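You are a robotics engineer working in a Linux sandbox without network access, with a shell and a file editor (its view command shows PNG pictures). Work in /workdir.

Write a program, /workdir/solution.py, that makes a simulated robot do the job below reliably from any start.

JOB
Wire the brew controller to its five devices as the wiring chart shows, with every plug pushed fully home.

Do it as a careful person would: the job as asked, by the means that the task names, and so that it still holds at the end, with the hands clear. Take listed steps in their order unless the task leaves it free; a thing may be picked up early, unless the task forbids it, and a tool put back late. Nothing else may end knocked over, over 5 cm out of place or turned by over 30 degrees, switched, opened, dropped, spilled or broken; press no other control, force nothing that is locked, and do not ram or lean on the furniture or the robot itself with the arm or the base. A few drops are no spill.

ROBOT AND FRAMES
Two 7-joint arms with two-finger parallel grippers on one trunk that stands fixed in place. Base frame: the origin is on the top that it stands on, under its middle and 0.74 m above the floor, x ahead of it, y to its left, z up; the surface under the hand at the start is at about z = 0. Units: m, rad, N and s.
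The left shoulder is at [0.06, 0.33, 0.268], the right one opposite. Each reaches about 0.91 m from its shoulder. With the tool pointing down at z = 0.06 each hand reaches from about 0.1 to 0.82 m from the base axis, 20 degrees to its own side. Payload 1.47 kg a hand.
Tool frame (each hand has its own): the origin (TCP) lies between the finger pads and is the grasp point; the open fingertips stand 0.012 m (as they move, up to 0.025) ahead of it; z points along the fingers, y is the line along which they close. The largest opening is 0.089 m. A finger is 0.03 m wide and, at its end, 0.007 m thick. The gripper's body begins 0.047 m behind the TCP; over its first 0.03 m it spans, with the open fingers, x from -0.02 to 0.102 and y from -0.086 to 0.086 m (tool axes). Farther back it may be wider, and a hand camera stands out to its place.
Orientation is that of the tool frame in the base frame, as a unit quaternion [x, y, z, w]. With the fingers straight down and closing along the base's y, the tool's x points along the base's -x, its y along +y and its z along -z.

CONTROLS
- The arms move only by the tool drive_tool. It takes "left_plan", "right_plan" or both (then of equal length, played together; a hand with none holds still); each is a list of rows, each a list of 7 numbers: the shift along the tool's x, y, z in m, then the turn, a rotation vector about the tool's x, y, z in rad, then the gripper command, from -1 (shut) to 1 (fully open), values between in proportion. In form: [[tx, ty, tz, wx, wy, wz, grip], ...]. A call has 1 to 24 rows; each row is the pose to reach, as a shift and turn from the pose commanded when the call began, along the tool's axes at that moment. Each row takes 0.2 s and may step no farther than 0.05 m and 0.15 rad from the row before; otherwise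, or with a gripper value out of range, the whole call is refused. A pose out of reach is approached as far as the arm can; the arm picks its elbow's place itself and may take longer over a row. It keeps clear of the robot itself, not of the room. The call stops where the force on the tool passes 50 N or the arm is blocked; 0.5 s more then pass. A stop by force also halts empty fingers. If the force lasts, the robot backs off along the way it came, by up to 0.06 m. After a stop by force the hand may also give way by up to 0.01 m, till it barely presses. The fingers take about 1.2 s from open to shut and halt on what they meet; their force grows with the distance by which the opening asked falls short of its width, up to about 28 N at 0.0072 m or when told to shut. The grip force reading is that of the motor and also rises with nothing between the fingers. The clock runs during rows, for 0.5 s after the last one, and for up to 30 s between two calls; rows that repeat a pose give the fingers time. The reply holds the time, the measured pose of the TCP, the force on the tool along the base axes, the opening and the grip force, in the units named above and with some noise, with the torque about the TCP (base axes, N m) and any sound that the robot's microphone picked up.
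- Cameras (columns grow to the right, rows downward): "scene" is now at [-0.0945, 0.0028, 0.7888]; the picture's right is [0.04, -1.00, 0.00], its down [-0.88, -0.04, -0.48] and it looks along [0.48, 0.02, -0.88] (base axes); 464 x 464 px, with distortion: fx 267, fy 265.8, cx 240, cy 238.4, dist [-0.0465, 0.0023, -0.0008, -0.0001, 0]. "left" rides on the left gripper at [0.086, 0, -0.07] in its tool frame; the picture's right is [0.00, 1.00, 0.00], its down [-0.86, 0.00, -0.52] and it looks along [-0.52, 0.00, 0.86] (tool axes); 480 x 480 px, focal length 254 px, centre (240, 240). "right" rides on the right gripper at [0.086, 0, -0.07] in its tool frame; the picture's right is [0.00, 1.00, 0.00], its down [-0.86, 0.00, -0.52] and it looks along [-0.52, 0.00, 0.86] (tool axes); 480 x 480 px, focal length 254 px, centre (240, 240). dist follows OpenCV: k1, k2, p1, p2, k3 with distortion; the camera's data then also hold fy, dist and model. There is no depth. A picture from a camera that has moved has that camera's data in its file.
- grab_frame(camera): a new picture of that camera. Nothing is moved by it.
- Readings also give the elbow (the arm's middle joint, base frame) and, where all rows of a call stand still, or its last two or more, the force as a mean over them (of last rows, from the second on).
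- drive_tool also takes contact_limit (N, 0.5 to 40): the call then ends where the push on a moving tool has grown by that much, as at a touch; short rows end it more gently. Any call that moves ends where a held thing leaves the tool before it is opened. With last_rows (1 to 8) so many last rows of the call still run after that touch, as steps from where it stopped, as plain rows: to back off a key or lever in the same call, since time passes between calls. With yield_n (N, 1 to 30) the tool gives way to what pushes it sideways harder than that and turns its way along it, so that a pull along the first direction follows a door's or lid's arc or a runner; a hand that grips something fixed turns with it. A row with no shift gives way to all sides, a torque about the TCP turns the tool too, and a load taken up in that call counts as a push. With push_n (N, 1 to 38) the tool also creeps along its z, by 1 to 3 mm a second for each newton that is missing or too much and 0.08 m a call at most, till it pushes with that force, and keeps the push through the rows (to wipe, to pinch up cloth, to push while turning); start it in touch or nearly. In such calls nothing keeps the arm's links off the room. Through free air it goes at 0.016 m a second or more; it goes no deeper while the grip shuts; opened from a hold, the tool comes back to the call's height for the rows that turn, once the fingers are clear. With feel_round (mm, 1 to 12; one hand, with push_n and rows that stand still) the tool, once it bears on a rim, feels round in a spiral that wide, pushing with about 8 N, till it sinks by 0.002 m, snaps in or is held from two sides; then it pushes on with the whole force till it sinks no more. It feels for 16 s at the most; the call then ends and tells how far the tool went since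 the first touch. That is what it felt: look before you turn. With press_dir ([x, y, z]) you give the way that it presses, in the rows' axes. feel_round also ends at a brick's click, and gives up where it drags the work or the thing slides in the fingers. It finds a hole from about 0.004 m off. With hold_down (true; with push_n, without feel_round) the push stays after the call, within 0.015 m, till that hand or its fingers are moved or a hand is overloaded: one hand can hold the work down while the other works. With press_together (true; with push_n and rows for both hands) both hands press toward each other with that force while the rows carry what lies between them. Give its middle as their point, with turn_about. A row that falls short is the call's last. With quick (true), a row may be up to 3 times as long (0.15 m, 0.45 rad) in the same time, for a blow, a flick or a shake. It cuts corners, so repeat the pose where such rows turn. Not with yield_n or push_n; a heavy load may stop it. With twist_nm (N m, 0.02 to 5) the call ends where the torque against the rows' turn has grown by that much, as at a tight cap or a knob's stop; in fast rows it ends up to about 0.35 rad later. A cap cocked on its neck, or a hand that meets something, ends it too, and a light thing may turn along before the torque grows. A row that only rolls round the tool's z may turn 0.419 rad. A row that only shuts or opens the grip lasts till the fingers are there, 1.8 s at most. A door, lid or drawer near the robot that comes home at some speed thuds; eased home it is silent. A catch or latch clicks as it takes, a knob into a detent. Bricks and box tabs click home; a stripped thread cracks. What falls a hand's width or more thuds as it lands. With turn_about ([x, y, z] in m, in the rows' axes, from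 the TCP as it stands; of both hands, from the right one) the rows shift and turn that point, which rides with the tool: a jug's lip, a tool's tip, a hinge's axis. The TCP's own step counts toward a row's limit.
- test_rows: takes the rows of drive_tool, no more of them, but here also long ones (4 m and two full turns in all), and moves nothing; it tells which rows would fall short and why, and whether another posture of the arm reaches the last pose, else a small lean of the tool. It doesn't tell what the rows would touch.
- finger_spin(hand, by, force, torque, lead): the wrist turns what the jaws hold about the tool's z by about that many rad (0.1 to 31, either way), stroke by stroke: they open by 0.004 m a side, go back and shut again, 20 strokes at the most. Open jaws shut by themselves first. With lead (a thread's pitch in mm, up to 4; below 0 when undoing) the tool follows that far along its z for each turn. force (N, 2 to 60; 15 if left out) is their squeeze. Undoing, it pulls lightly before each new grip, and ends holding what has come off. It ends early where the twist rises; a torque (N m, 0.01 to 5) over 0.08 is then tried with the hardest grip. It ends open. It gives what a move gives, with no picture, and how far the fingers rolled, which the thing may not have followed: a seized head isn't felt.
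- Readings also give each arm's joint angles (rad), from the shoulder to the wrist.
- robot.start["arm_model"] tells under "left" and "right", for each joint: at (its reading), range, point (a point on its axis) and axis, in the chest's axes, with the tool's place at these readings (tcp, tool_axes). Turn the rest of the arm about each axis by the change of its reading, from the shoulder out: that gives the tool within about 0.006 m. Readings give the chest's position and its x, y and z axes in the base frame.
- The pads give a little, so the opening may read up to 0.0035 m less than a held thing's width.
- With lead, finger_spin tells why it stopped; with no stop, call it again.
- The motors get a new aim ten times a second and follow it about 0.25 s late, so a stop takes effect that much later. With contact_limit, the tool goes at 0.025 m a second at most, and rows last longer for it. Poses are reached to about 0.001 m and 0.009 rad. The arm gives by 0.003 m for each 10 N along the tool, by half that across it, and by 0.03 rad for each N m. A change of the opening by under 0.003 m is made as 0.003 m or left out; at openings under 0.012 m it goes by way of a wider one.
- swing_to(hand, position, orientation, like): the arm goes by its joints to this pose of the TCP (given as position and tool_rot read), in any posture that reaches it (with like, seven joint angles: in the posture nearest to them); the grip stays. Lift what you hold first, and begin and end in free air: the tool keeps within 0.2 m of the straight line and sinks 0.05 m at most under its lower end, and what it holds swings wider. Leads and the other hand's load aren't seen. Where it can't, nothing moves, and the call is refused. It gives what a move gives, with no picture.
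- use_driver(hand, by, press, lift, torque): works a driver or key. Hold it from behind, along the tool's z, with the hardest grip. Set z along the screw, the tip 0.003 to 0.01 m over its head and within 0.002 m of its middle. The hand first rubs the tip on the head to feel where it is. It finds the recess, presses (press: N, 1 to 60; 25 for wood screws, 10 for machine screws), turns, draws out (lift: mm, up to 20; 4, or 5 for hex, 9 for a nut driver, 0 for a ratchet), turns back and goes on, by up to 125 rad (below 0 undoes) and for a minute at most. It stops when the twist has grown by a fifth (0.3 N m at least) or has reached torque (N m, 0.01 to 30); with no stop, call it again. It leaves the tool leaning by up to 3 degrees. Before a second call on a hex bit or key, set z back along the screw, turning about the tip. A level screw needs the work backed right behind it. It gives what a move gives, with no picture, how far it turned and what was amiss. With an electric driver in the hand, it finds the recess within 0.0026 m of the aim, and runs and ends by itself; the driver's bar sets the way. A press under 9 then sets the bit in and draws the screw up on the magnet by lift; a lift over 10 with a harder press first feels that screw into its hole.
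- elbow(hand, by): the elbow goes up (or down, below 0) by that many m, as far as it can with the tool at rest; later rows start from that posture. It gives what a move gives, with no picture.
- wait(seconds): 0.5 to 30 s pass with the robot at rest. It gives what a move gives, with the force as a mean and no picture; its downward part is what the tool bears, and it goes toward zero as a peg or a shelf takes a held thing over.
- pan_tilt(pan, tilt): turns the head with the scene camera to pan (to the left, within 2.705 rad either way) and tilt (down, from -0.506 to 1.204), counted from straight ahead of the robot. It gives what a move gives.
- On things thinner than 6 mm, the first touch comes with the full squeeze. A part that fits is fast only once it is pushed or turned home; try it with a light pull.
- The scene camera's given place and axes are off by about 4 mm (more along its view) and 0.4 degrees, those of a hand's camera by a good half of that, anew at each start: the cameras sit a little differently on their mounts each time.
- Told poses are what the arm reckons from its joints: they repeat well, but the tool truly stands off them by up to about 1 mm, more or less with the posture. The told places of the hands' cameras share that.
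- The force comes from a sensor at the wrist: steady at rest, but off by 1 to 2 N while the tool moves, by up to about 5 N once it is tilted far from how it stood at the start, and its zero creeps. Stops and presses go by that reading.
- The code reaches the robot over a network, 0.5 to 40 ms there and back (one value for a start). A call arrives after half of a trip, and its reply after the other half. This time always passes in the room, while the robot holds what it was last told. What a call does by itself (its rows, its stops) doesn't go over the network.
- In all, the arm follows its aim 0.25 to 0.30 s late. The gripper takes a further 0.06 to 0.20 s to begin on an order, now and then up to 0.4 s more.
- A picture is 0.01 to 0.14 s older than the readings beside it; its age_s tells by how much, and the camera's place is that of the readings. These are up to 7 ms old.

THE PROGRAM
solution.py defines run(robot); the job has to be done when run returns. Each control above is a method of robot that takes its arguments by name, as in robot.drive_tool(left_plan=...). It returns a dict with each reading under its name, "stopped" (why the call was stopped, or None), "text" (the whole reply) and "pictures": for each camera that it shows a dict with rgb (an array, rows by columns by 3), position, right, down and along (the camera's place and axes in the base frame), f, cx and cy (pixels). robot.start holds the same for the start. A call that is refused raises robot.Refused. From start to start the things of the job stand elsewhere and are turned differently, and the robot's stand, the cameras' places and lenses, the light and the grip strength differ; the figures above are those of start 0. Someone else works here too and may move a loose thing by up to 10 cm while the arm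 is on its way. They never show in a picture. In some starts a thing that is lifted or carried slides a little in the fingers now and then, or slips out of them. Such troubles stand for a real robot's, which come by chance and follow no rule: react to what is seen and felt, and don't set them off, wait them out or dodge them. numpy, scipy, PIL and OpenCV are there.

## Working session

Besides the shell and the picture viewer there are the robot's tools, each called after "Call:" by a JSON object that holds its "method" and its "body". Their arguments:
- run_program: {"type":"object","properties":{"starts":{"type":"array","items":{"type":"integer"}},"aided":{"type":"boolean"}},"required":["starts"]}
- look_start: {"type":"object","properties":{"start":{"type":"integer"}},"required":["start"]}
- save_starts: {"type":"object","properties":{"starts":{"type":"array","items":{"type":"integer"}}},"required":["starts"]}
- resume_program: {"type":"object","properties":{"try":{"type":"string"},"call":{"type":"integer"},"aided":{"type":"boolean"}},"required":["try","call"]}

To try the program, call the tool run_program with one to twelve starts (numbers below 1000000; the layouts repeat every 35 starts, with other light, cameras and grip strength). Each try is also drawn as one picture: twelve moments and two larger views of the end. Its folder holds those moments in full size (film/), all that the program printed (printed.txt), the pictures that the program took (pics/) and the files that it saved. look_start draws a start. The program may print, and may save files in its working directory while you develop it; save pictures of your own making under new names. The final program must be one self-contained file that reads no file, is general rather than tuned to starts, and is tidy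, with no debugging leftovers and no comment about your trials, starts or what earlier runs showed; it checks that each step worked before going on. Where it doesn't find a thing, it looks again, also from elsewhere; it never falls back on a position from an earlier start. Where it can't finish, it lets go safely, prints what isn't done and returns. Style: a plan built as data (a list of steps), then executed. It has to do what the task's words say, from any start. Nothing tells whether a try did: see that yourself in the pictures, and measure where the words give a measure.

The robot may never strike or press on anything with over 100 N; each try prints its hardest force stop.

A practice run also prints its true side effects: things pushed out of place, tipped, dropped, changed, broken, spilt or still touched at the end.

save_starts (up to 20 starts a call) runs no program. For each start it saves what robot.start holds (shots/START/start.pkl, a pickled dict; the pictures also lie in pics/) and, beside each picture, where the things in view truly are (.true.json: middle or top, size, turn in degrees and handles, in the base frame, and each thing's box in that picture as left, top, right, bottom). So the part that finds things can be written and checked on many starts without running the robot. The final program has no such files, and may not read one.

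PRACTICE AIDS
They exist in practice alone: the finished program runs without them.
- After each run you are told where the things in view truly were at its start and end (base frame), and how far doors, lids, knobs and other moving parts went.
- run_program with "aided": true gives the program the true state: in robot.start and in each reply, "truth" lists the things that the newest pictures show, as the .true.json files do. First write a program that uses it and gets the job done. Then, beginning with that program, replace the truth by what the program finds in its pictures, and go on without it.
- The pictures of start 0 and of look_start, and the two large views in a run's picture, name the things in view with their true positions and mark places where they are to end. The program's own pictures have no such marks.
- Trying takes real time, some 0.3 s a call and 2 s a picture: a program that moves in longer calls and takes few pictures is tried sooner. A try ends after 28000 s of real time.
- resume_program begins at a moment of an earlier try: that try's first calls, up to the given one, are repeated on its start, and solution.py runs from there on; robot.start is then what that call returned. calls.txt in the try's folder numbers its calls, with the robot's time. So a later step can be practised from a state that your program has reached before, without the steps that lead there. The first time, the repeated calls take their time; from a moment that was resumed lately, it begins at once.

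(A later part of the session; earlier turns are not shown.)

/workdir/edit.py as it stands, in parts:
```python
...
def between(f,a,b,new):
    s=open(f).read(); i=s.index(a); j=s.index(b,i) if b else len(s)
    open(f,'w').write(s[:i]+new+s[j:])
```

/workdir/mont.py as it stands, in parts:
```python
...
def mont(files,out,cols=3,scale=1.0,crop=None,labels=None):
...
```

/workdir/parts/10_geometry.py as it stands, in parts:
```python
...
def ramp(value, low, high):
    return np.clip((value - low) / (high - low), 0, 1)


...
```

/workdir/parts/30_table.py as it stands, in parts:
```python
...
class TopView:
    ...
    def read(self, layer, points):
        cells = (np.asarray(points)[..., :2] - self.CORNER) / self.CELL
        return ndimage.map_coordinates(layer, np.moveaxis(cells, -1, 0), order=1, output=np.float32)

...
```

```bash
cd /workdir && cat parts/30_table.py parts/50_chain.py parts/55_arm.py
```

```text
# ---------------------------------------------------------------- seeing the leads

@dataclass(eq=False)
class Plug:
    """A plug as seen: the middle of its body's front and its cord's course, in the board's frame."""
    colour: str
    pose: Pose
    score: float
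    cord: np.ndarray


def outline(kind):
    """Points round the middle of a plug's body, weighted up inside it and down outside."""
    points = mesh(np.arange(-0.022, 0.018, 0.001), np.arange(-0.013, 0.0131, 0.001)).reshape(-1, 2)
    x, y = points[:, 0], np.abs(points[:, 1])
    outside = np.minimum(np.maximum(np.abs(x) - BODY / 2, y - kind.width / 2), np.maximum(x, y - 0.0035))
    used = (outside < 0.004) & ~((x > BODY / 2) & (y < kind.section[0] / 2 + 0.001))
    weights = (-np.tanh(outside / 0.001) * np.where(y < 0.003, 0.3, 1.0))[used]
    return points[used], weights / weights.clip(0).sum()


class TopView:
    """The table in front of the board as a map of lead colours, put together from hand pictures."""
    CELL, CORNER, SIZE = 0.001, np.array([-0.42, -0.53]), (419, 1020)

    def __init__(self, views, board, z=PLUG_Z):
        self.z = z
        self.eyes = np.array([board.local(view.eye.p) for view in views])
        cells = mesh(*[c + self.CELL * np.arange(n) for c, n in zip(self.CORNER, self.SIZE)], z)[:, :, 0]
        self.slant = np.full(self.SIZE, np.inf, np.float32)
        self.source = np.zeros(self.SIZE, int)
        contrast = np.zeros((*self.SIZE, 3), np.float32)
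        for index, (view, eye) in enumerate(zip(views, self.eyes)):
            pixels = view.project(board.at(cells))
            seen = view.shows(pixels) & (pixels[..., 1] < FINGER_ROW)
            slant = np.linalg.norm(cells[..., :2] - eye[:2], axis=-1) / (eye[2] - z)
            better = seen & (slant < self.slant)
            if better.any():
                contrast[better] = self.against_table(tones(view.sample(pixels)), seen, slant < 0.8)[better]
                self.slant[better], self.source[better] = slant[better], index
        self.seen = np.isfinite(self.slant)
        self.shares = self.sort_colours(cv2.GaussianBlur(contrast, (0, 0), 0.7))
        self.busy = sum(self.shares.values())

    @staticmethod
    def against_table(picture, seen, near):
        """The tones less those of the bare table close by, as brightness, hue and fullness of colour."""
        contrast = picture - np.median(picture[seen & near] if (seen & near).any() else picture[seen], 0)
        light, redness, warmth = np.moveaxis(contrast, -1, 0)
        contrast = np.dstack([light, redness - 0.5 * warmth, warmth + 0.3 * light])
        bare = seen & np.all(np.abs(contrast[..., 1:]) < (0.09, 0.22), -1) & (warmth > -0.26)
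        weight = cv2.erode(bare.astype(np.uint8), np.ones((3, 3))).astype(np.float32)[..., None]
        blurred = cv2.GaussianBlur(np.dstack([contrast * weight, weight]), (0, 0), 9)
        return contrast - blurred[..., :3] / (blurred[..., 3:] + 0.01)

    @staticmethod
    def sort_colours(contrast):
        """For each lead colour, the share of each cell that shows it."""
        light, hue, full = np.moveaxis(contrast, -1, 0)
        blue = cv2.dilate(ramp(-full - 0.25 * np.abs(light), 0.58, 0.72), np.ones((5, 5)))
        return {"red": ramp(hue, 0.12, 0.38),
                "yellow": ramp(np.minimum(-2 * hue, full), 0.14, 0.44),
                "blue": ramp(-full, 0.3, 0.95) * blue,
                "black": ramp(-full, 0.14, 0.36) * ramp(-light, -0.02, 0.1) * (1 - blue),
                "white": ramp(np.minimum(light, 0.4 * light - 1.3 * full), 0.14, 0.4) * (1 - blue)}

    def read(self, layer, points):
        cells = (np.asarray(points)[..., :2] - self.CORNER) / self.CELL
        return ndimage.map_coordinates(layer, np.moveaxis(cells, -1, 0), order=1, output=np.float32)

    def apparent(self, point):
        """Where a point above the table shows in the map."""
        cell = np.clip((point[:2] - self.CORNER) / self.CELL, 0, np.array(self.SIZE) - 1).astype(int)
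        eye = self.eyes[self.source[tuple(cell)]]
        return eye + (point - eye) * (eye[2] - self.z) / (eye[2] - point[2])

    def fit_plug(self, colour, middle):
        """The plug that best explains a blob of a lead's colour; its cord tells which way round it lies."""
        def best_of(poses):
            x, y, yaw = poses.reshape(-1, 3).T[:, :, None]
            spots = np.stack([x + np.cos(yaw) * points[:, 0] - np.sin(yaw) * points[:, 1],
                              y + np.sin(yaw) * points[:, 0] + np.cos(yaw) * points[:, 1]], -1)
            scores = self.read(self.shares[colour], spots) @ weights
            return poses.reshape(-1, 3)[scores.argmax()], scores.max()

        points, weights = outline(kind_of(colour))
        near, options = np.arange(-2, 3), []
        rough = best_of((*middle, 0) + mesh(0.003 * near, 0.003 * near, np.arange(24) * np.pi / 12))[0]
        for best in (rough, rough + (0, 0, np.pi)):
            for step in (0.002, 0.0008, 0.0003):
                best, score = best_of(best + step * mesh(near, near, 40 * near))
            pose = placed(best[0], best[1], self.z, best[2]) @ placed(BODY / 2, 0, 0)
            options.append(Plug(colour, pose, score, self.trace_cord(colour, pose)))
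        return max(options, key=lambda plug: plug.score + 0.02 * min(len(plug.cord), 10))

    def trace_cord(self, colour, pose):
        """Points along the cord from the plug's neck on, for as far as it can be followed."""
        layer = cv2.GaussianBlur(self.shares[colour], (0, 0), 1.2)
        here, way, course, hidden = pose.at((-BODY - NECK, 0, 0))[:2], pose.yaw + np.pi, [], 0
        while len(course) < 45 and hidden < 6:
            bends = np.linspace(-0.45, 0.45, 19)
            rays = np.stack([np.cos(way + bends), np.sin(way + bends)], -1)
            seen = self.read(layer, here + rays[:, None] * np.array([0.004, 0.008, 0.012, 0.016])[:, None])
            best = (seen @ (0.4, 0.3, 0.2, 0.1) - 0.2 * np.abs(bends)).argmax()
            here, way = here + 0.004 * rays[best], way + bends[best]
            hidden = 0 if seen[best, 0] > 0.35 else hidden + 1
            course.append(here)
        return np.array(course[:len(course) - hidden]).reshape(-1, 2)

    def plugs(self, colour, seated=()):
        """The likeliest plugs of a colour that lie on the table, given the sockets that hold one already."""
        blobs = cv2.GaussianBlur(self.shares[colour], (0, 0), 4)
        peaks = np.argwhere((blobs > 0.5) & (blobs == ndimage.maximum_filter(blobs, 15)))
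        raised = [self.apparent(np.array([-BODY / 2, SOCKETS[socket][0], SOCKET_Z])) for socket in seated]
        found = []
        for peak in sorted(peaks, key=lambda peak: -blobs[tuple(peak)])[:14]:
            plug = self.fit_plug(colour, self.CORNER + self.CELL * peak)
            if plug.score > 0.45 and len(plug.cord) >= 3:
                found.append(plug)
        kept, taken = [], raised
        for plug in sorted(found, key=lambda plug: -plug.score):
            middle = plug.pose.at((-BODY / 2, 0, 0))
            if all(np.linalg.norm(middle - other) > 0.0115 for other in taken):
                kept, taken = kept + [plug], taken + [middle]
        return kept[:2 - len(seated)]


# ---------------------------------------------------------------- postures

class Chain:
    """An arm's joints, to foresee which posture a move will lead to."""

    def __init__(self, start, side):
        model, chest = start["arm_model"][side], np.array(start["chest position"])
        self.zero = np.array(model["at"])
        self.points = np.array(model["point"]) + chest
        self.axes = np.array([unit(np.array(a)) for a in model["axis"]])
        self.tool = Pose(model["tcp"] + chest, Rotation.from_matrix(np.array(model["tool_axes"]).T).as_matrix() @ DOWN)
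        self.low, self.high = (np.array(model["range"]) + (0.03, -0.03)).T
        self.sense = self.axes[0, 2]

    def forward(self, q):
        """The tool's pose, and a point and the direction of each joint's axis."""
        rot, shift, points, axes = np.eye(3), np.zeros(3), [], []
        for point, axis, angle in zip(self.points, self.axes, q - self.zero):
            points.append(rot @ point + shift)
            axes.append(rot @ axis)
            rot = rot @ turn(axis, angle)
            shift = points[-1] - rot @ point
        return Pose(shift, rot) @ self.tool, np.array(points), np.array(axes)

    def linearise(self, q, goal):
        tool, points, axes = self.forward(q)
        error = np.r_[goal.p - tool.p, rotvec(goal.rot @ tool.rot.T)]
        return np.vstack([np.cross(axes, tool.p - points).T, axes.T]), error

    def solve(self, q, goal, limited=True):
        """The posture nearest to q that reaches the goal, or None."""
        for _ in range(40):
            jac, error = self.linearise(q, goal)
            if np.abs(error).max() < 3e-4:
                return q
            free = np.ones(7)
            for _ in range(2):
                step = free * (jac.T @ np.linalg.solve((jac * free) @ jac.T + 1e-5 * np.eye(6), error))
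                stuck = ((q <= self.low) & (step < 0)) | ((q >= self.high) & (step > 0))
                if not (limited and stuck.any()):
                    break
                free[stuck] = 0
            q = q + step * min(1.0, 0.3 / (np.abs(step).max() + 1e-9))
            if limited:
                q = np.clip(q, self.low, self.high)
        return None

    def trace(self, q, poses):
        """The postures along straight moves through the poses, or None."""
        trail, here = [q], self.forward(q)[0]
        for goal in poses:
            far, angle = here.distance(goal)
            for share in np.linspace(0, 1, 2 + int(max(far / 0.04, angle / 0.15)))[1:]:
                q = self.solve(q, here.towards(goal, share))
                if q is None or np.abs(q - trail[-1]).max() > 0.7:
                    return None
                trail.append(q)
            here = goal
        return trail

    def postures(self, goal):
        """Elbow-up postures that reach the goal: the wrist either way round, the elbow leaning more or less."""
        way = goal.p - self.points[0]
        towards = self.sense * np.arctan2(way[1], way[0])
        found = []
        for seed in ([towards, 0.1, 0, 2.3, 0, 0.7, np.pi], [towards, 0.5, 0, 1.7, np.pi, -0.9, 0]):
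            middle = self.solve(np.array(seed), goal, limited=False)
            if middle is not None:
                found += [middle] + self.leanings(middle, goal, 1) + self.leanings(middle, goal, -1)
        found = [np.r_[wrap(q[:3]), q[3], wrap(q[4:])] for q in found]
        return [q for q in found if np.all((q > self.low) & (q < self.high))]

    def leanings(self, q, goal, sign):
        """Postures met while the elbow swings to one side and the tool stays."""
        found, way = [], sign * np.eye(7)[0]
        first = last = self.forward(q)[1][3]
        for _ in range(30):
            null = np.linalg.svd(self.linearise(q, goal)[0])[2][-1]
            way = null * np.sign(null @ way)
            q = self.solve(q + 0.15 * way, goal, limited=False)
            if q is None:
                break
            elbow = self.forward(q)[1][3]
            if np.linalg.norm(elbow - first) > 0.18:
                break
            if np.linalg.norm(elbow - last) > 0.02:
                found.append(q)
                last = elbow
        return found

    def clearance(self, q, board):
        """Room between the arm's widest parts and the side wall."""
        tool, points, axes = self.forward(q)
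        parts = [points[3] - 0.09 * self.sense * axes[3], points[5] - 0.07 * self.sense * axes[5],
                 points[6], *tool.at([(-0.07, 0, 0.08), (0, 0.04, 0.02), (0, -0.04, 0.02)])]
        return board.local(parts)[:, 1].min() - WALL_Y - 0.057

    def swings_clear(self, postures, board):
        """Whether swings through the postures keep off the wall and above all that is on the table."""
        least = min(0.012, self.clearance(postures[0], board) - 0.002)
        for here, there in zip(postures, postures[1:]):
            for q in np.linspace(here, there, 3 + int(np.abs(there - here).max() / 0.15))[1:-1]:
                x, _, z = board.local(self.forward(q)[0].at(HAND_CORNERS)).T
                if self.clearance(q, board) < least or np.any(z < np.interp(x, *SKYLINE)):
                    return False
        return True

    def strain(self, trail, board):
        """What speaks against a run of postures; infinite where it can't be done."""
        if trail is None:
            return np.inf
        q = np.array(trail)
        room = min(self.clearance(posture, board) for posture in q)
        if room < 0.015 or q[:, 3].min() < 0.75 or (len(q) > 1 and np.abs(q[:, 5]).min() < 0.15):
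            return np.inf
        lean = max(0.0, 0.5 - self.forward(q[-1])[1][3, 2])
        across = max(self.sense * self.forward(posture)[0].p[1] for posture in (q[0], q[-1]))
        return (30 * max(0.0, 0.06 - room) + 1.5 * max(0.0, 1.4 - q[:, 3].min()) + 3 * lean
                + 4 * max(0.0, np.abs(q[:, [4, 6]]).max() - 2.85) + 0.3 * (q[0, 5] < 0)
                + 15 * max(0.0, across - 0.1) + 0.3 * across
                + 0.05 * np.abs(q[:, 2]).max() + 0.1 * np.abs(np.diff(q[:, :3], axis=0)).sum())


# ---------------------------------------------------------------- moving an arm

class Setback(Exception):
    """A step went wrong and has to be tried anew."""


class Arm:
    def __init__(self, robot, side):
        self.robot, self.side = robot, side
        self.chain = Chain(robot.start, side)
        self.rest = np.array(REST[side])
        self.mount = np.zeros(6)
        self.opening = WIDEST
        self.heard = []
        self.take(robot.start)

    def take(self, reply):
        """Keeps the readings of a reply and tells why the call was stopped, if it was."""
        def reading(name):
            return np.array(reply[f"{self.side}_{name}"], float)

        self.pose = Pose(reading("position"), Rotation.from_quat(reading("tool_rot")).as_matrix() @ DOWN)
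        self.force, self.torque = reading("ft_force"), reading("torque")
        self.gap, self.joints = float(reading("finger_gap")), reading("joint angles")
        self.heard += [line for line in reply["text"].splitlines() if "heard" in line]
        return reply["stopped"]

    def look(self):
        reply = self.robot.grab_frame(camera=self.side)
        return View(reply["pictures"][self.side], self.side, self.pose, self.mount)

    def drive(self, poses, **options):
        grip = float(np.clip(2 * self.opening / WIDEST - 1, -1, 1))
        steps = [self.pose.inverse() @ pose for pose in poses]
        rows = [[*(DOWN @ step.p).tolist(), *(DOWN @ rotvec(step.rot)).tolist(), grip] for step in steps]
        return self.take(self.robot.drive_tool(**{f"{self.side}_plan": rows}, **options))

    def glide(self, goal, speed=0.15, **options):
        """A straight move that starts and ends gently."""
        far, angle = self.pose.distance(goal)
        count = 1 + int(max(far / (0.2 * speed), angle / 0.09))
        if count > 22:
            return self.glide(self.pose.towards(goal, 0.5), speed, **options) or self.glide(goal, speed, **options)
        shares = np.arange(1, count + 1) / count
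        return self.drive([self.pose.towards(goal, s * s * (3 - 2 * s)) for s in shares], **options)

    def move(self, goal, speed=0.15, within=0.003):
        """Goes through free air and corrects what is left over."""
        for _ in range(4):
            if self.glide(goal, speed):
                raise Setback("the hand met something on its way")
            far, angle = self.pose.distance(goal)
            if far < within and angle < 10 * within:
                return
        if far > within + 0.003 or angle > 0.04:
            raise Setback("the hand falls short of its goal")

    def fingers(self, opening):
        self.opening = opening
        self.drive([self.pose] * 2)

    def swing(self, goal):
        """Goes by the joints to a posture, in parts so short that the way is the foreseen one."""
        for q in np.linspace(self.joints, goal, 2 + int(np.abs(goal - self.joints).max() / 1.3))[1:]:
            pose = self.chain.forward(q)[0]
            try:
                reply = self.robot.swing_to(hand=self.side, position=pose.p.tolist(), like=q.tolist(),
                                            orientation=Rotation.from_matrix(pose.rot @ DOWN).as_quat().tolist())
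            except self.robot.Refused as refusal:
                raise Setback(str(refusal)) from None
            if self.take(reply):
                raise Setback("the arm met something in a swing")

    def route(self, goal, board):
        """Postures that lead clear of the room to the given one, or None."""
        def raised(q):
            return np.r_[RAISED, q[4], np.copysign(1.3, q[5]), q[6]]

        tucked = self.joints + (-0.5, 0, 0.5, 0, 0, 0, 0)
        for first in ([], [tucked], [raised(self.joints)]):
            for last in ([goal], [raised(goal), goal]):
                if self.chain.swings_clear([self.joints, *first, *last], board):
                    return first + last
        return None

    def best_route(self, poses, board):
        """The easiest way to the first pose from which straight moves lead through the others, and its cost."""
        options = [(self.chain.strain(self.chain.trace(q, poses[1:]), board)
                    + 0.03 * np.abs(q - self.joints).sum(), q) for q in self.chain.postures(poses[0])]
        for cost, q in sorted(options, key=lambda option: option[0]):
            route = self.route(q, board) if cost < np.inf else None
            if route:
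                return cost, route
        return np.inf, None

    def follow(self, route):
        if route is None:
            raise Setback("there is no clear way for the arm")
        for q in route:
            self.swing(q)

    def retire(self, board):
        if np.abs(self.joints - self.rest).max() > 0.15:
            self.follow(self.route(self.rest, board))
```

```bash
cd /workdir && cat devparts/recorder.py devparts/aided1.py dev.py edit.py mont.py t21.py
```

```text
import pickle, time, traceback
class Recorder:
    """dev only"""
    def __init__(s, robot):
        s._r=robot; s.start=robot.start; s.Refused=robot.Refused; s.log=[]; s.n=0; s.truth=robot.start.get('truth'); s.tag=''
        s.last=robot.start
    def __getattr__(s,name):
        f=getattr(s._r,name)
        def call(**kw):
            try: r=f(**kw)
            except s._r.Refused as e:
                s.log.append((s.n,name,kw,{'refused':str(e)},s.tag)); raise
            s.n+=1; s.last=r
            if r.get('truth'): s.truth=r['truth']
            s.log.append((s.n,name,kw,r,s.tag))
            return r
        return call
    def save(s):
        import cv2, numpy as np
        out=[]
        for n,name,kw,r,tag in [(0,'start',{},s.start,'')]+s.log:
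            r=dict(r)
            if r.get('pictures'):
                r['pictures']={c:dict(p,rgb=cv2.imencode('.png',np.asarray(p['rgb'],np.uint8))[1]) for c,p in r['pictures'].items()}
            out.append((n,name,kw,r,tag))
        pickle.dump(out,open('log.pkl','wb'))
def recorded(fn):
    def run(robot):
        R=Recorder(robot)
        try: fn(R)
        except Exception: traceback.print_exc(); print(traceback.format_exc())
        finally: R.save()
    return run
def say(*a):
    print(*[np.round(x,4).tolist() if isinstance(x,np.ndarray) else round(float(x),4) if isinstance(x,(float,np.floating)) else x for x in a])
def true_plugs(robot,colour,board):
    out=[]
    for t in robot.truth:
        if t['name']==colour+' plug':
            kind=KINDS[SOCKETS[WIRING[colour][0]][1]]
            P=placed(*t['centre'],np.radians(t['yaw']+90))@placed(t['size'][2]/2-kind.tip,0,0)
            if t['centre'][2]<0.025: out.append(P)
    return out
def run(robot):
    board,score=find_board([View(p) for p in robot.start['pictures'].values()])
    arms={s:Arm(robot,s) for s in ('left','right')}
    for a in arms.values(): a.retire(board)
    V=[]; robot.tag='board'
    for side,views in (('left',[(0.23,0.2),(0.04,-0.35),(0.04,0.45)]),('right',[(-0.23,-0.3),(-0.04,0.3),(-0.04,-0.45)])):
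        a=arms[side]
        for y,yaw in views:
            a.follow(a.best_route([board@placed(0,y,0,yaw)@placed(-0.045,0,0.115,0,0.3)],board)[1]); a.drive([a.pose]); V.append(a.look())
        a.retire(board)
    board,m,good=fit_board(V,board); say('board',board.p,board.yaw,len(good))
    for s in arms: arms[s].mount=m[s]
    todo=[(c,k) for c in WIRING for k in (0,1)]
    while todo:
        for a in arms.values(): a.retire(board)
        robot.tag='scene'; robot.grab_frame(camera='scene')
        free={c:sorted(true_plugs(robot,c,board),key=lambda P:-P.p[1]) for c in WIRING}
        opts=[]
        for c,k in todo:
            if not free[c]: continue
            P=free[c][min(k,len(free[c])-1)]; y=SOCKETS[WIRING[c][k]][0]; lp=board.local(P.p)
            cost=5*(-lp[0])
            for c2 in free:
                for Q in free[c2]:
                    if Q is P: continue
                    q=board.local(Q.p); cost+=np.interp(abs(q[1]-y),[0.025,0.06],[1,0])*np.interp(-q[0],[0.08,0.2],[4,1])
            if len(free[c])==2: cost+=2*((y-lp[1])*(1 if k else -1)>0.05)
            opts.append((cost,c,k,P))
        if not opts: print('lost',todo); break
        cost,c,k,P=min(opts,key=lambda o:o[0]); todo.remove((c,k)); socket=WIRING[c][k]; kind=KINDS[SOCKETS[socket][1]]
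        P=P.at_height(0.0065); grasp=P@placed(-0.018,0,0.0205); held=grasp.inverse()@P
        mouth=socket_pose(board,socket); home=mouth@held.inverse(); ready=home@placed(-kind.tip-0.006,0,0)
        path=[grasp.at_height(0.17),grasp,grasp.at_height(0.1),(ready@placed(-0.015,0,0)).at_height(0.1),ready,home]
        R={s:a.best_route(path,board) for s,a in arms.items()}; side=min(R,key=lambda s:R[s][0]); a=arms[side]
        say('==',robot.n,c,socket,side,'cost',cost,'strain',R[side][0],board.local(P.p),P.yaw,'flip' if R[side][1] and R[side][1][-1][5]<0 else '')
        try:
            if R[side][1] is None: continue
            a.follow(R[side][1]); robot.tag='high '+c; a.opening=kind.width+0.011; a.fingers(a.opening); a.look()
            a.move(grasp.at_height(0.09)); robot.tag='hover '+c; a.look()
            Q=min(true_plugs(robot,c,board) or [P],key=lambda Q:np.linalg.norm(Q.p-P.p)).at_height(0.0065); grasp=Q@placed(-0.018,0,0.0205)
            a.move(grasp.at_height(0.048),within=0.0005); robot.tag='low '+c; a.look()
            stop=a.glide(grasp,0.03,contact_limit=4); 
            if stop: say('touch',a.pose.p,a.force)
            a.fingers(0); say('gap',a.gap,a.force,grasp.local(a.pose.p))
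            held=placed(Q.at([0,0,0])@a.pose.rot[:,0]-a.pose.p@a.pose.rot[:,0],0,0.0065-a.pose.p[2])
            held.rot=a.pose.rot.T@heading(a.pose.yaw)
            robot.tag='grasped '+c; a.look()
            home=mouth@held.inverse(); ready=home@placed(-kind.tip-0.006,0,0)
            a.move(grasp.at_height(0.1)); a.move((ready@placed(-0.015,0,0)).at_height(0.1),0.1); robot.tag='above '+c+' '+socket; a.look(); a.move(ready,0.05,within=0.0003)
            robot.tag='ready '+c+' '+socket; a.look(); zero=a.force.copy(); tz=a.torque.copy(); a.heard=[]
            def state(w): say('  ',w,np.round(mouth.local((a.pose@held).at([kind.tip,0,0]))*1000,1),np.round(np.degrees(rotvec(a.pose.rot@home.rot.T)),1),np.round(a.force-zero,1),np.round(a.torque-tz,2),a.heard[-1:] or '')
            robot.tag='push'
            stop=a.glide(home@placed(0.002,0,0),0.012,contact_limit=3); state('touch')
            depth=mouth.local((a.pose@held).at([kind.tip,0,0]))[0]
            if depth<0.002:
                a.drive([a.pose]*3,feel_round=4,push_n=8,press_dir=[-1,0,0]); state('felt')
            for n in range(14):
                f=mouth.rot.T@(a.force-zero)
                if -f[0]>33 or (any('snap' in h for h in a.heard) and -f[0]>15): break
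                tip=(a.pose@held).at([kind.tip,0,0])+mouth.rot@np.array([0.002,*np.clip(0.00015*f[1:],-0.001,0.001)])
                a.drive([Pose(tip,mouth.rot)@placed(-kind.tip,0,0)@held.inverse()]); state('push')
            for n in range(3):
                f=a.force-zero
                if np.linalg.norm(f)<2: break
                a.drive([a.pose.shifted(f*0.00025)]); state('ease')
            robot.tag='home '+c+' '+socket; a.look()
            a.fingers(kind.width+0.008); a.move(a.pose.at_height(0.1)); robot.tag='after '+c+' '+socket; a.look(); a.move(a.pose.shifted([-0.02,0,0.06]))
            say('RESULT',c,socket,a.heard)
        except Setback as e:
            say('SETBACK',str(e),robot.last['text'][-400:]); return
    for a in arms.values(): a.retire(board)
    robot.tag='scene'; robot.grab_frame(camera='scene')
import glob,pickle,json,time,sys
exec(''.join(open(f).read() for f in sorted(glob.glob('/workdir/parts/*.py'))))
from mont import mont
def start(i): return pickle.load(open(f'/workdir/shots/{i}/start.pkl','rb'))
def truth(i):
    return json.load(open(f'/workdir/shots/{i}/pics/000_scene.true.json'))['things']
def loadlog(path):
    if isinstance(path,int): path=glob.glob('/workdir/runs/%03d_*'%path)[0]
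    L=pickle.load(open(path+'/log.pkl','rb'))
    for n,name,kw,r,tag in L:
        for c,p in (r.get('pictures') or {}).items(): p['rgb']=cv2.imdecode(p['rgb'],1)
    return L
def bgr(rgb): return np.ascontiguousarray(np.clip(rgb,0,255).astype(np.uint8)[:,:,::-1])
np.set_printoptions(precision=4,suppress=True,linewidth=160)
def views_of(L,tagstart):
    out=[]
    for n,name,kw,r,tag in L:
        if 'left_position' in r: last=r
        if name=='grab_frame' and tag.startswith(tagstart):
            c=kw['camera']
            tool=Pose(np.array(last[c+'_position']),Rotation.from_quat(last[c+'_tool_rot']).as_matrix()@DOWN) if c!='scene' else None
            v=View(r['pictures'][c],c,tool); v.tag=tag; v.n=n; v.reply=r; v.last=last; out.append(v)
    return out
def board0(L): return find_board([View(p) for p in L[0][3]['pictures'].values()])[0]
def ortho(v,board,z=0.005,res=0.001,x=(-0.36,0.04),y=(-0.42,0.44)):
    P=board.at(mesh(np.arange(x[1],x[0],-res),np.arange(y[1],y[0],-res),z)[:,:,0]); px=v.project(P)
    return bgr(v.sample(px,method=cv2.INTER_CUBIC)*v.shows(px)[...,None])
def up(v): return bgr(v.rgb)[::-1,::-1].copy()
COL={'red':(0,0,255),'black':(60,60,60),'yellow':(0,220,255),'blue':(255,80,0),'white':(255,255,255)}
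def draw_top(T,plugs=(),s=1.0):
    im=np.zeros((*T.SIZE,3),np.float32); im[T.seen]=(90,140,120)
    for c,m in T.shares.items(): im=im*(1-m[...,None])+m[...,None]*np.array(COL[c])
    im=cv2.resize(im.astype(np.uint8)[::-1,::-1].copy(),None,fx=s,fy=s)
    def px(P): c=(np.asarray(P)[...,:2]-T.CORNER)/T.CELL; return np.round((np.stack([T.SIZE[1]-0.5-c[...,1],T.SIZE[0]-0.5-c[...,0]],-1)*s-0.5)*16).astype(np.int32)
    for p in plugs:
        k=kind_of(p.colour); w=k.width/2
        cv2.polylines(im,[px(p.pose.at([(0,w,0),(-BODY,w,0),(-BODY,-w,0),(0,-w,0),(0,0,0),(k.tip,0,0),(0,0,0)]))],True,(255,0,255),1,cv2.LINE_AA,4)
        if len(p.cord): cv2.polylines(im,[px(p.cord)],False,(255,0,255),1,cv2.LINE_AA,4)
        cv2.putText(im,'%.2f'%p.score,tuple((px(p.pose.p)//16+(8,0)).tolist()),0,0.4,(0,0,0),1)
    return im
def true_pose(t,board):
    kind=kind_of(t['name'].split()[0])
    return board.inverse()@placed(*t['centre'],np.radians(t['yaw']+90))@placed(t['size'][2]/2-kind.tip,0,0)
def sub(f,*pairs):
    s=open(f).read()
    for a,b in pairs:
        assert s.count(a)==1,(f,a,s.count(a))
        s=s.replace(a,b)
    open(f,'w').write(s)
def between(f,a,b,new):
    s=open(f).read(); i=s.index(a); j=s.index(b,i) if b else len(s)
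    open(f,'w').write(s[:i]+new+s[j:])
import sys,cv2,numpy as np
def mont(files,out,cols=3,scale=1.0,crop=None,labels=None):
    ims=[]
    for i,f in enumerate(files):
        im=cv2.imread(f) if isinstance(f,str) else f
        if crop: im=im[crop[1]:crop[3],crop[0]:crop[2]]
        im=cv2.resize(im,None,fx=scale,fy=scale,interpolation=cv2.INTER_CUBIC)
        if labels: cv2.putText(im,str(labels[i]),(4,16),cv2.FONT_HERSHEY_SIMPLEX,0.55,(0,255,255),2)
        ims.append(im)
    h=max(i.shape[0] for i in ims); w=max(i.shape[1] for i in ims)
    rows=(len(ims)+cols-1)//cols
    M=np.zeros((rows*h,cols*w,3),np.uint8)
    for k,i in enumerate(ims):
        M[(k//cols)*h:(k//cols)*h+i.shape[0],(k%cols)*w:(k%cols)*w+i.shape[1]]=i
    cv2.imwrite(out,M)
from dev import *
B=pickle.load(open('boards.pkl','rb')); ims=[]
for i,run in ((8,9),(0,10),(1,10),(2,10),(3,10),(4,10),(9,10)):
    L=loadlog(f'runs/{run:03d}_start{i}'); b,m,_=fit_board(views_of(L,'board'),placed(*B[i])); TT=[t for t in truth(i) if t['name'].endswith('plug')]
    V=views_of(L,'high')
    for v in V: v.remount(m[v.side])
    t0=time.time(); T=TopView(V,b); t1=time.time(); P=[p for c in WIRING for p in T.plugs(c)]; t2=time.time()
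    o=''
    for t in TT:
        q=true_pose(t,b); c=[p for p in P if p.colour==t['name'][:-5] and np.linalg.norm(p.pose.p-q.p)<0.03]
        o+=' %s(%s)'%(t['name'][:3],'%.1f %.1f %.0f'%(*(q.local(c[0].pose.p)[:2]*1000),np.degrees(wrap(c[0].pose.yaw-q.yaw))) if c else 'MISS')
    print(i,len(P),o,'%.1f %.1f'%(t1-t0,t2-t1)); ims.append(draw_top(T,P)[:340,60:920])
mont(ims,'tmp/a.png',2,0.95)
```

```bash
cd /workdir && cat t22.py && python t21.py && ls runs/011_start0 runs/011_start0/film && python - <<'E'
from dev import *
ims=[cv2.imread(f'shots/{i}/pics/000_scene.png')[120:400,20:444] for i in range(20)]
mont(ims,'tmp/b.png',4,1.15,labels=list(range(20)))
E
```

```text
from dev import *
B=pickle.load(open('boards.pkl','rb')); acc={}; tab=[]
for i,run in ((8,9),(0,10),(1,10),(2,10),(3,10),(4,10),(9,10)):
    L=loadlog(f'runs/{run:03d}_start{i}'); b,m,_=fit_board(views_of(L,'board'),placed(*B[i])); TT=[t for t in truth(i) if t['name'].endswith('plug')]
    for v in views_of(L,'h')[::1]:
        v.remount(m[v.side]); T=TopView.__new__(TopView)
        cells=mesh(*[c+T.CELL*np.arange(n) for c,n in zip(T.CORNER,T.SIZE)],0.012)[:,:,0]; px=v.project(b.at(cells)); seen=v.shows(px)&(px[...,1]<258)
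        eye=b.local(v.eye.p); slant=np.linalg.norm(cells[...,:2]-eye[:2],axis=-1)/eye[2]
        pic=tones(v.sample(px)); C=T.against_table(pic,seen,slant<0.8)
        for t in TT:
            q=true_pose(t,b); pts=q.at(mesh(np.linspace(-0.02,-0.005,6),[-0.003,0,0.003],0).reshape(-1,3))
            if T.read(seen.astype(float),pts).min()>0.99 and T.read(slant,pts).max()<0.7:
                acc.setdefault(t['name'][:-5],[]).append([np.median(T.read(C[...,k],pts)) for k in range(3)])
        if v.tag=='high':
            G=pic-np.median(pic[seen&(slant<0.8)],0); ok=seen&(slant<0.7)&(cells[...,1]<0.33); tab.append(cv2.GaussianBlur(G,(0,0),0.7)[ok][::25])
tab=np.concatenate(tab)
ims=[]
for a,bb in ((0,1),(0,2),(1,2)):
    im=np.full((600,600,3),200,np.uint8); f=lambda p:(int(300+p[a]*180),int(300-p[bb]*180))
    for p in tab: 
        x,y=f(p)
        if 0<=x<600 and 0<=y<600: im[y,x]=(90,140,120)
    for k in np.arange(-1.5,1.6,0.5): cv2.line(im,(int(300+k*180),0),(int(300+k*180),600),(160,160,160)); cv2.line(im,(0,int(300+k*180)),(600,int(300+k*180)),(160,160,160))
    for c in acc:
        for p in acc[c]: cv2.circle(im,f(p),3,COL[c],-1); cv2.circle(im,f(p),3,(0,0,0),1)
    ims.append(im)
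mont(ims,'tmp/a.png',3,labels=['L-a','L-b','a-b'])
8 10  red(-1.0 1.4 1) red(-0.6 0.8 -1) bla(-0.2 0.5 -2) bla(0.5 1.3 -0) blu(0.9 -0.3 -2) blu(-3.7 1.7 0) whi(1.5 -0.3 -1) whi(1.1 0.1 -1) yel(-0.3 0.9 1) yel(0.3 -0.2 0) 0.6 1.1
0 10  red(0.6 -0.7 0) red(0.7 -1.3 -1) bla(0.8 -1.2 -1) bla(0.8 -0.3 2) blu(-5.0 -0.8 1) blu(1.2 -0.8 1) whi(1.2 -1.4 -2) whi(3.0 1.5 2) yel(0.6 0.4 1) yel(0.4 -0.6 -1) 0.5 1.2
1 10  red(-0.9 -0.2 1) red(0.4 0.7 1) bla(0.2 -1.7 -4) bla(1.4 -0.6 -4) blu(-0.1 0.1 1) blu(2.9 0.3 1) whi(2.2 -0.3 -0) whi(3.1 2.1 2) yel(2.0 -0.4 -0) yel(1.8 -0.1 -1) 0.5 1.2
2 10  red(0.4 0.6 1) red(0.9 -0.2 -0) bla(-1.1 0.2 -0) bla(-1.6 -0.9 -3) blu(2.6 -0.4 1) blu(2.7 -1.4 -3) whi(3.3 1.0 0) whi(2.8 2.7 2) yel(MISS) yel(-5.9 0.9 1) 0.5 1.3
3 10  red(1.5 0.8 -1) red(1.3 0.4 -1) bla(0.4 0.2 -0) bla(1.1 -1.0 -2) blu(0.8 1.3 2) blu(0.9 1.1 0) whi(1.0 0.4 -0) whi(1.5 -0.2 -2) yel(1.3 -0.9 -1) yel(MISS) 0.5 1.5
4 9  red(MISS) red(-16.4 -2.9 -3) bla(2.8 -2.0 -1) bla(1.0 -0.7 2) blu(-4.4 -1.8 1) blu(-2.4 -1.7 1) whi(2.5 2.1 5) whi(2.0 0.3 1) yel(-8.6 2.0 9) yel(1.9 -1.6 0) 0.5 1.3
9 10  red(-11.0 -6.9 -13) red(1.9 1.7 2) bla(0.5 -0.2 -1) bla(1.0 0.7 1) blu(1.6 1.3 1) blu(2.4 1.0 0) whi(1.3 -1.8 -3) whi(3.1 2.0 1) yel(-7.3 0.7 -0) yel(-11.6 3.4 4) 0.5 1.5
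runs/011_start0:
calls.txt
film
film.png
log.pkl
pics
printed.txt
solution.py

runs/011_start0/film:
00_0s.png
01_23s.png
02_44s.png
03_76s.png
04_101s.png
05_122s.png
06_158s.png
07_190s.png
08_237s.png
09_308s.png
10_365s.png
11_423s.png
```

View /workdir/tmp/b.png

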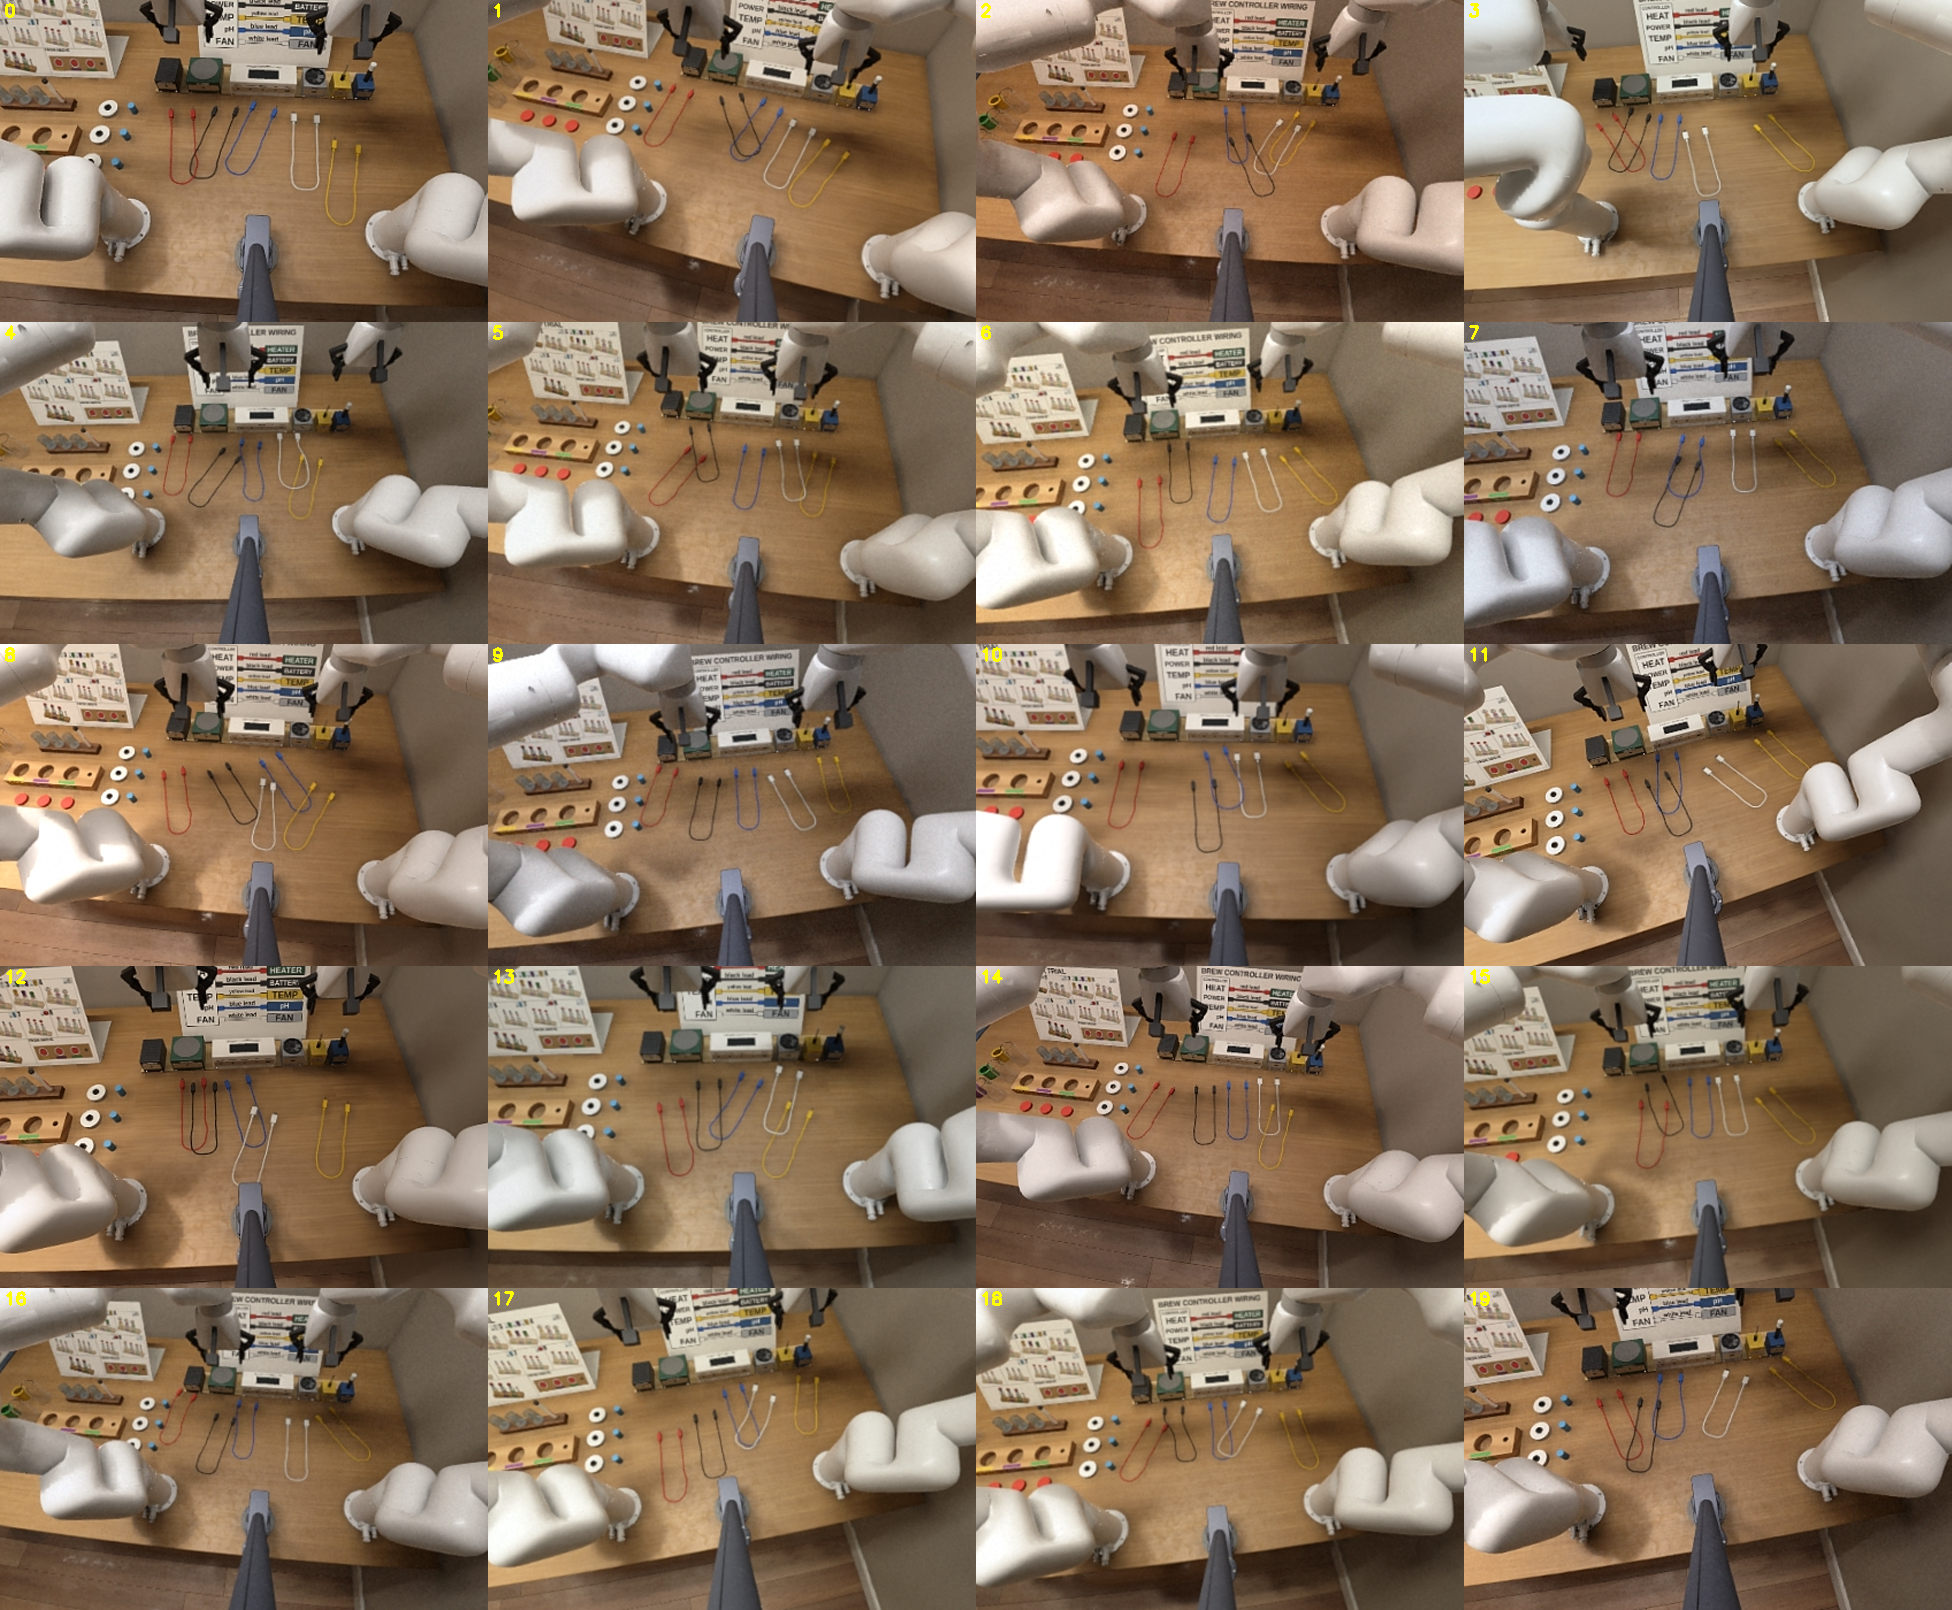

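View /workdir/tmp/a.png

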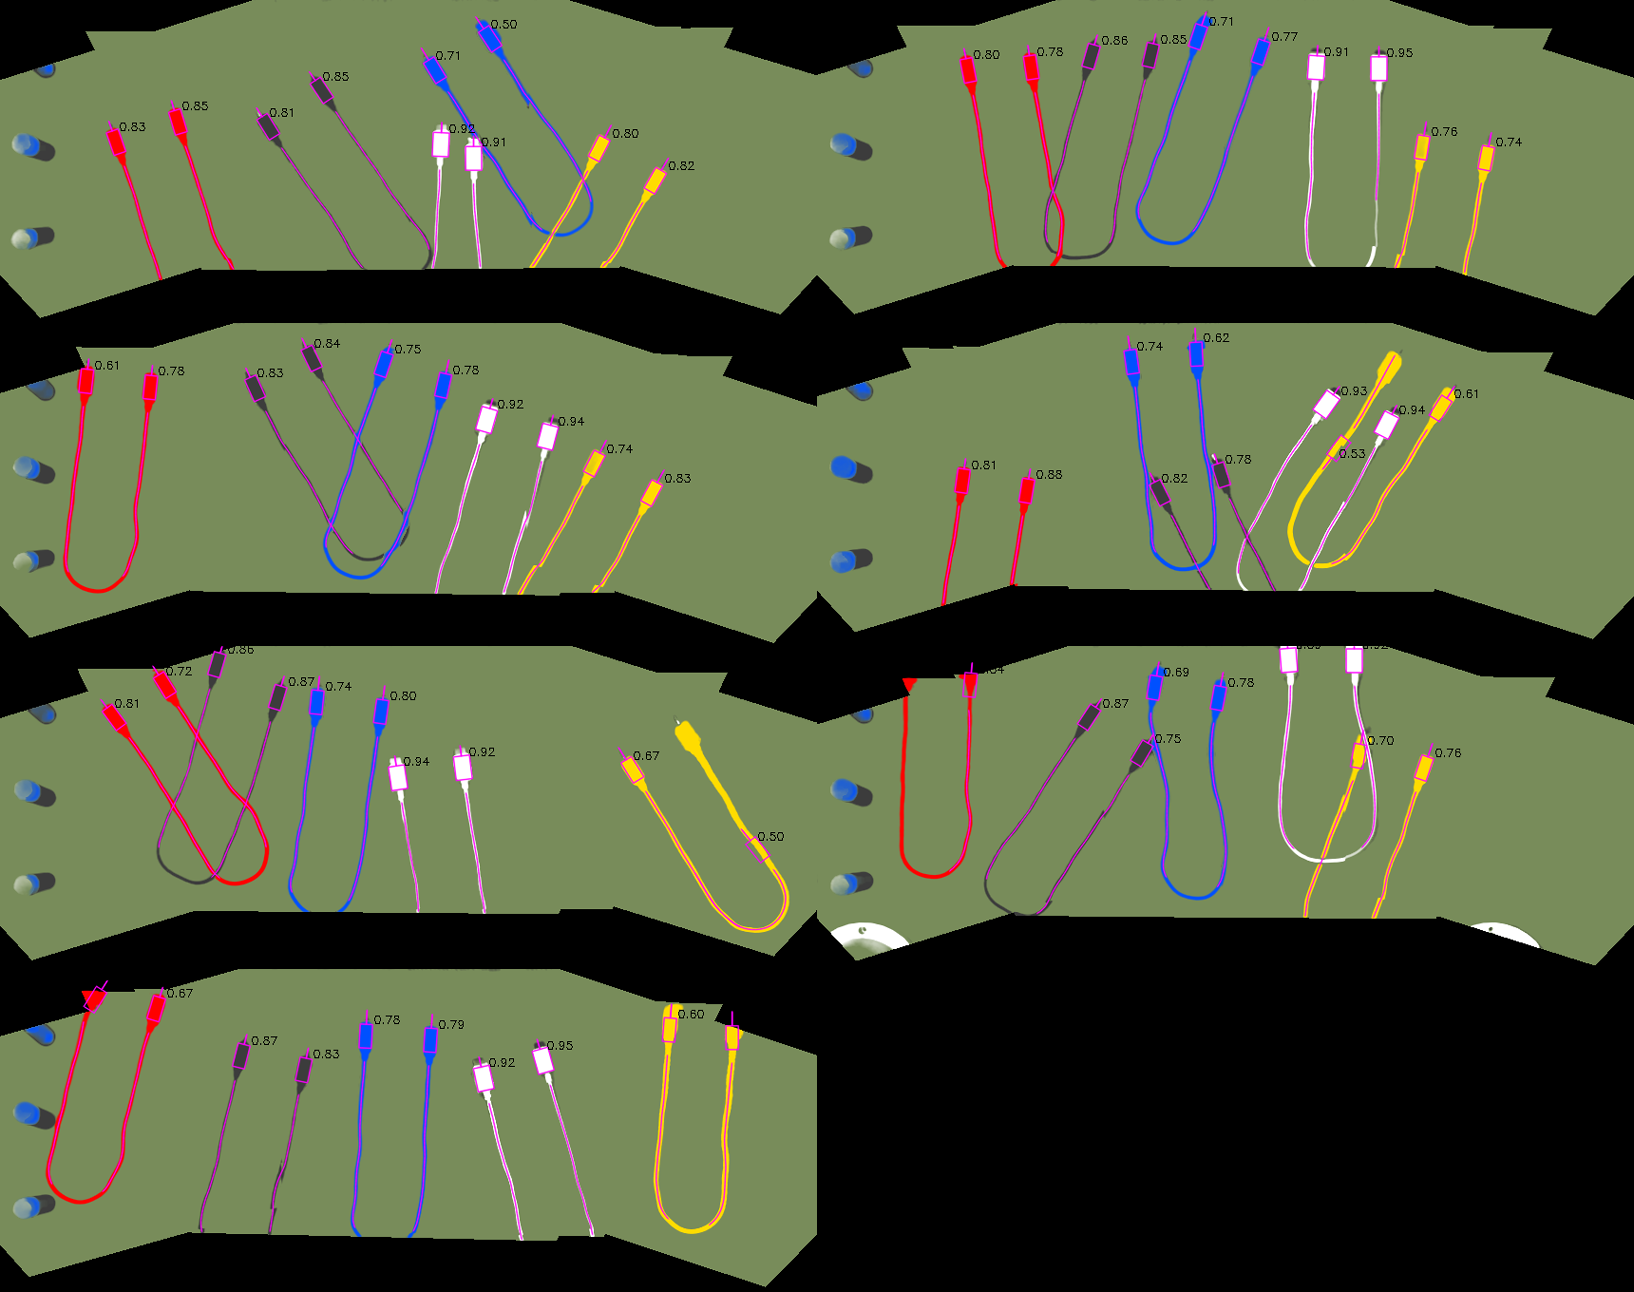

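```bash
cd /workdir && python - <<'E'
from edit import *
between('parts/30_table.py','''        light, hue, full = np.moveaxis(contrast, -1, 0)
        blue =''','    def read(','''        def share(strength, least):
            return ramp(strength / np.maximum(cv2.dilate(strength, np.ones((7, 7))), least), 0.3, 0.85)

        light, hue, full = np.moveaxis(contrast, -1, 0)
        blue = cv2.dilate(ramp(-full - 0.25 * np.abs(light), 0.58, 0.72), np.ones((5, 5)))
        return {"red": share(hue, 0.42),
                "yellow": share(np.minimum(-2 * hue, full), 0.5),
                "blue": share(-full, 1.0) * blue,
                "black": share(-full, 0.42) * ramp(-light, -0.02, 0.1) * (1 - blue),
                "white": share(np.minimum(light, 0.4 * light - 1.3 * full), 0.45) * (1 - blue)}

''')
E
python t21.py
```

```text
8 10  red(-0.4 1.2 1) red(0.1 0.8 -1) bla(-0.5 0.5 -2) bla(1.2 1.5 -0) blu(1.5 -0.2 -1) blu(-2.4 1.6 1) whi(1.4 -0.3 -1) whi(1.3 0.1 -1) yel(0.4 1.2 2) yel(0.7 -0.2 0) 0.6 1.2
0 10  red(2.2 -0.8 0) red(1.8 -1.2 -1) bla(1.4 -1.5 -2) bla(0.9 -0.2 2) blu(3.7 -2.1 -3) blu(1.8 -0.9 1) whi(1.4 -1.4 -2) whi(2.8 1.5 2) yel(1.8 0.4 1) yel(0.6 -0.5 -1) 0.5 1.0
1 10  red(-0.8 0.3 2) red(1.1 0.8 1) bla(-0.0 -1.5 -3) bla(1.4 -0.6 -4) blu(0.7 0.0 -0) blu(3.3 0.5 1) whi(3.2 -0.4 -0) whi(3.1 2.1 2) yel(2.6 -0.1 0) yel(2.3 -0.0 -1) 0.5 1.0
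2 10  red(1.0 0.7 1) red(1.8 -0.3 -0) bla(-0.1 0.2 -1) bla(0.6 -0.7 -2) blu(3.6 -0.4 1) blu(4.1 -2.4 -6) whi(3.5 1.2 0) whi(2.8 2.7 2) yel(-0.2 1.5 3) yel(2.3 1.1 1) 0.5 1.1
3 10  red(1.8 0.6 -1) red(2.2 0.3 -2) bla(0.4 0.3 -0) bla(1.5 -1.1 -2) blu(1.2 1.4 2) blu(2.0 1.0 0) whi(1.1 0.6 -0) whi(1.9 0.0 -2) yel(1.5 -0.8 -1) yel(0.4 -0.9 -0) 0.5 1.3
4 9  red(MISS) red(-17.0 -0.9 1) bla(3.3 -1.9 -1) bla(1.0 -1.0 1) blu(3.6 -3.1 -2) blu(2.8 -1.7 1) whi(2.8 1.7 3) whi(3.0 0.3 1) yel(-4.4 5.4 17) yel(2.6 -1.5 0) 0.5 1.3
9 9  red(MISS) red(1.9 1.7 2) bla(1.0 -0.2 -1) bla(1.4 0.8 2) blu(2.6 1.1 1) blu(3.6 1.1 0) whi(1.7 -1.9 -3) whi(3.1 2.0 1) yel(-0.5 0.4 -2) yel(-12.2 1.5 0) 0.5 1.4
```

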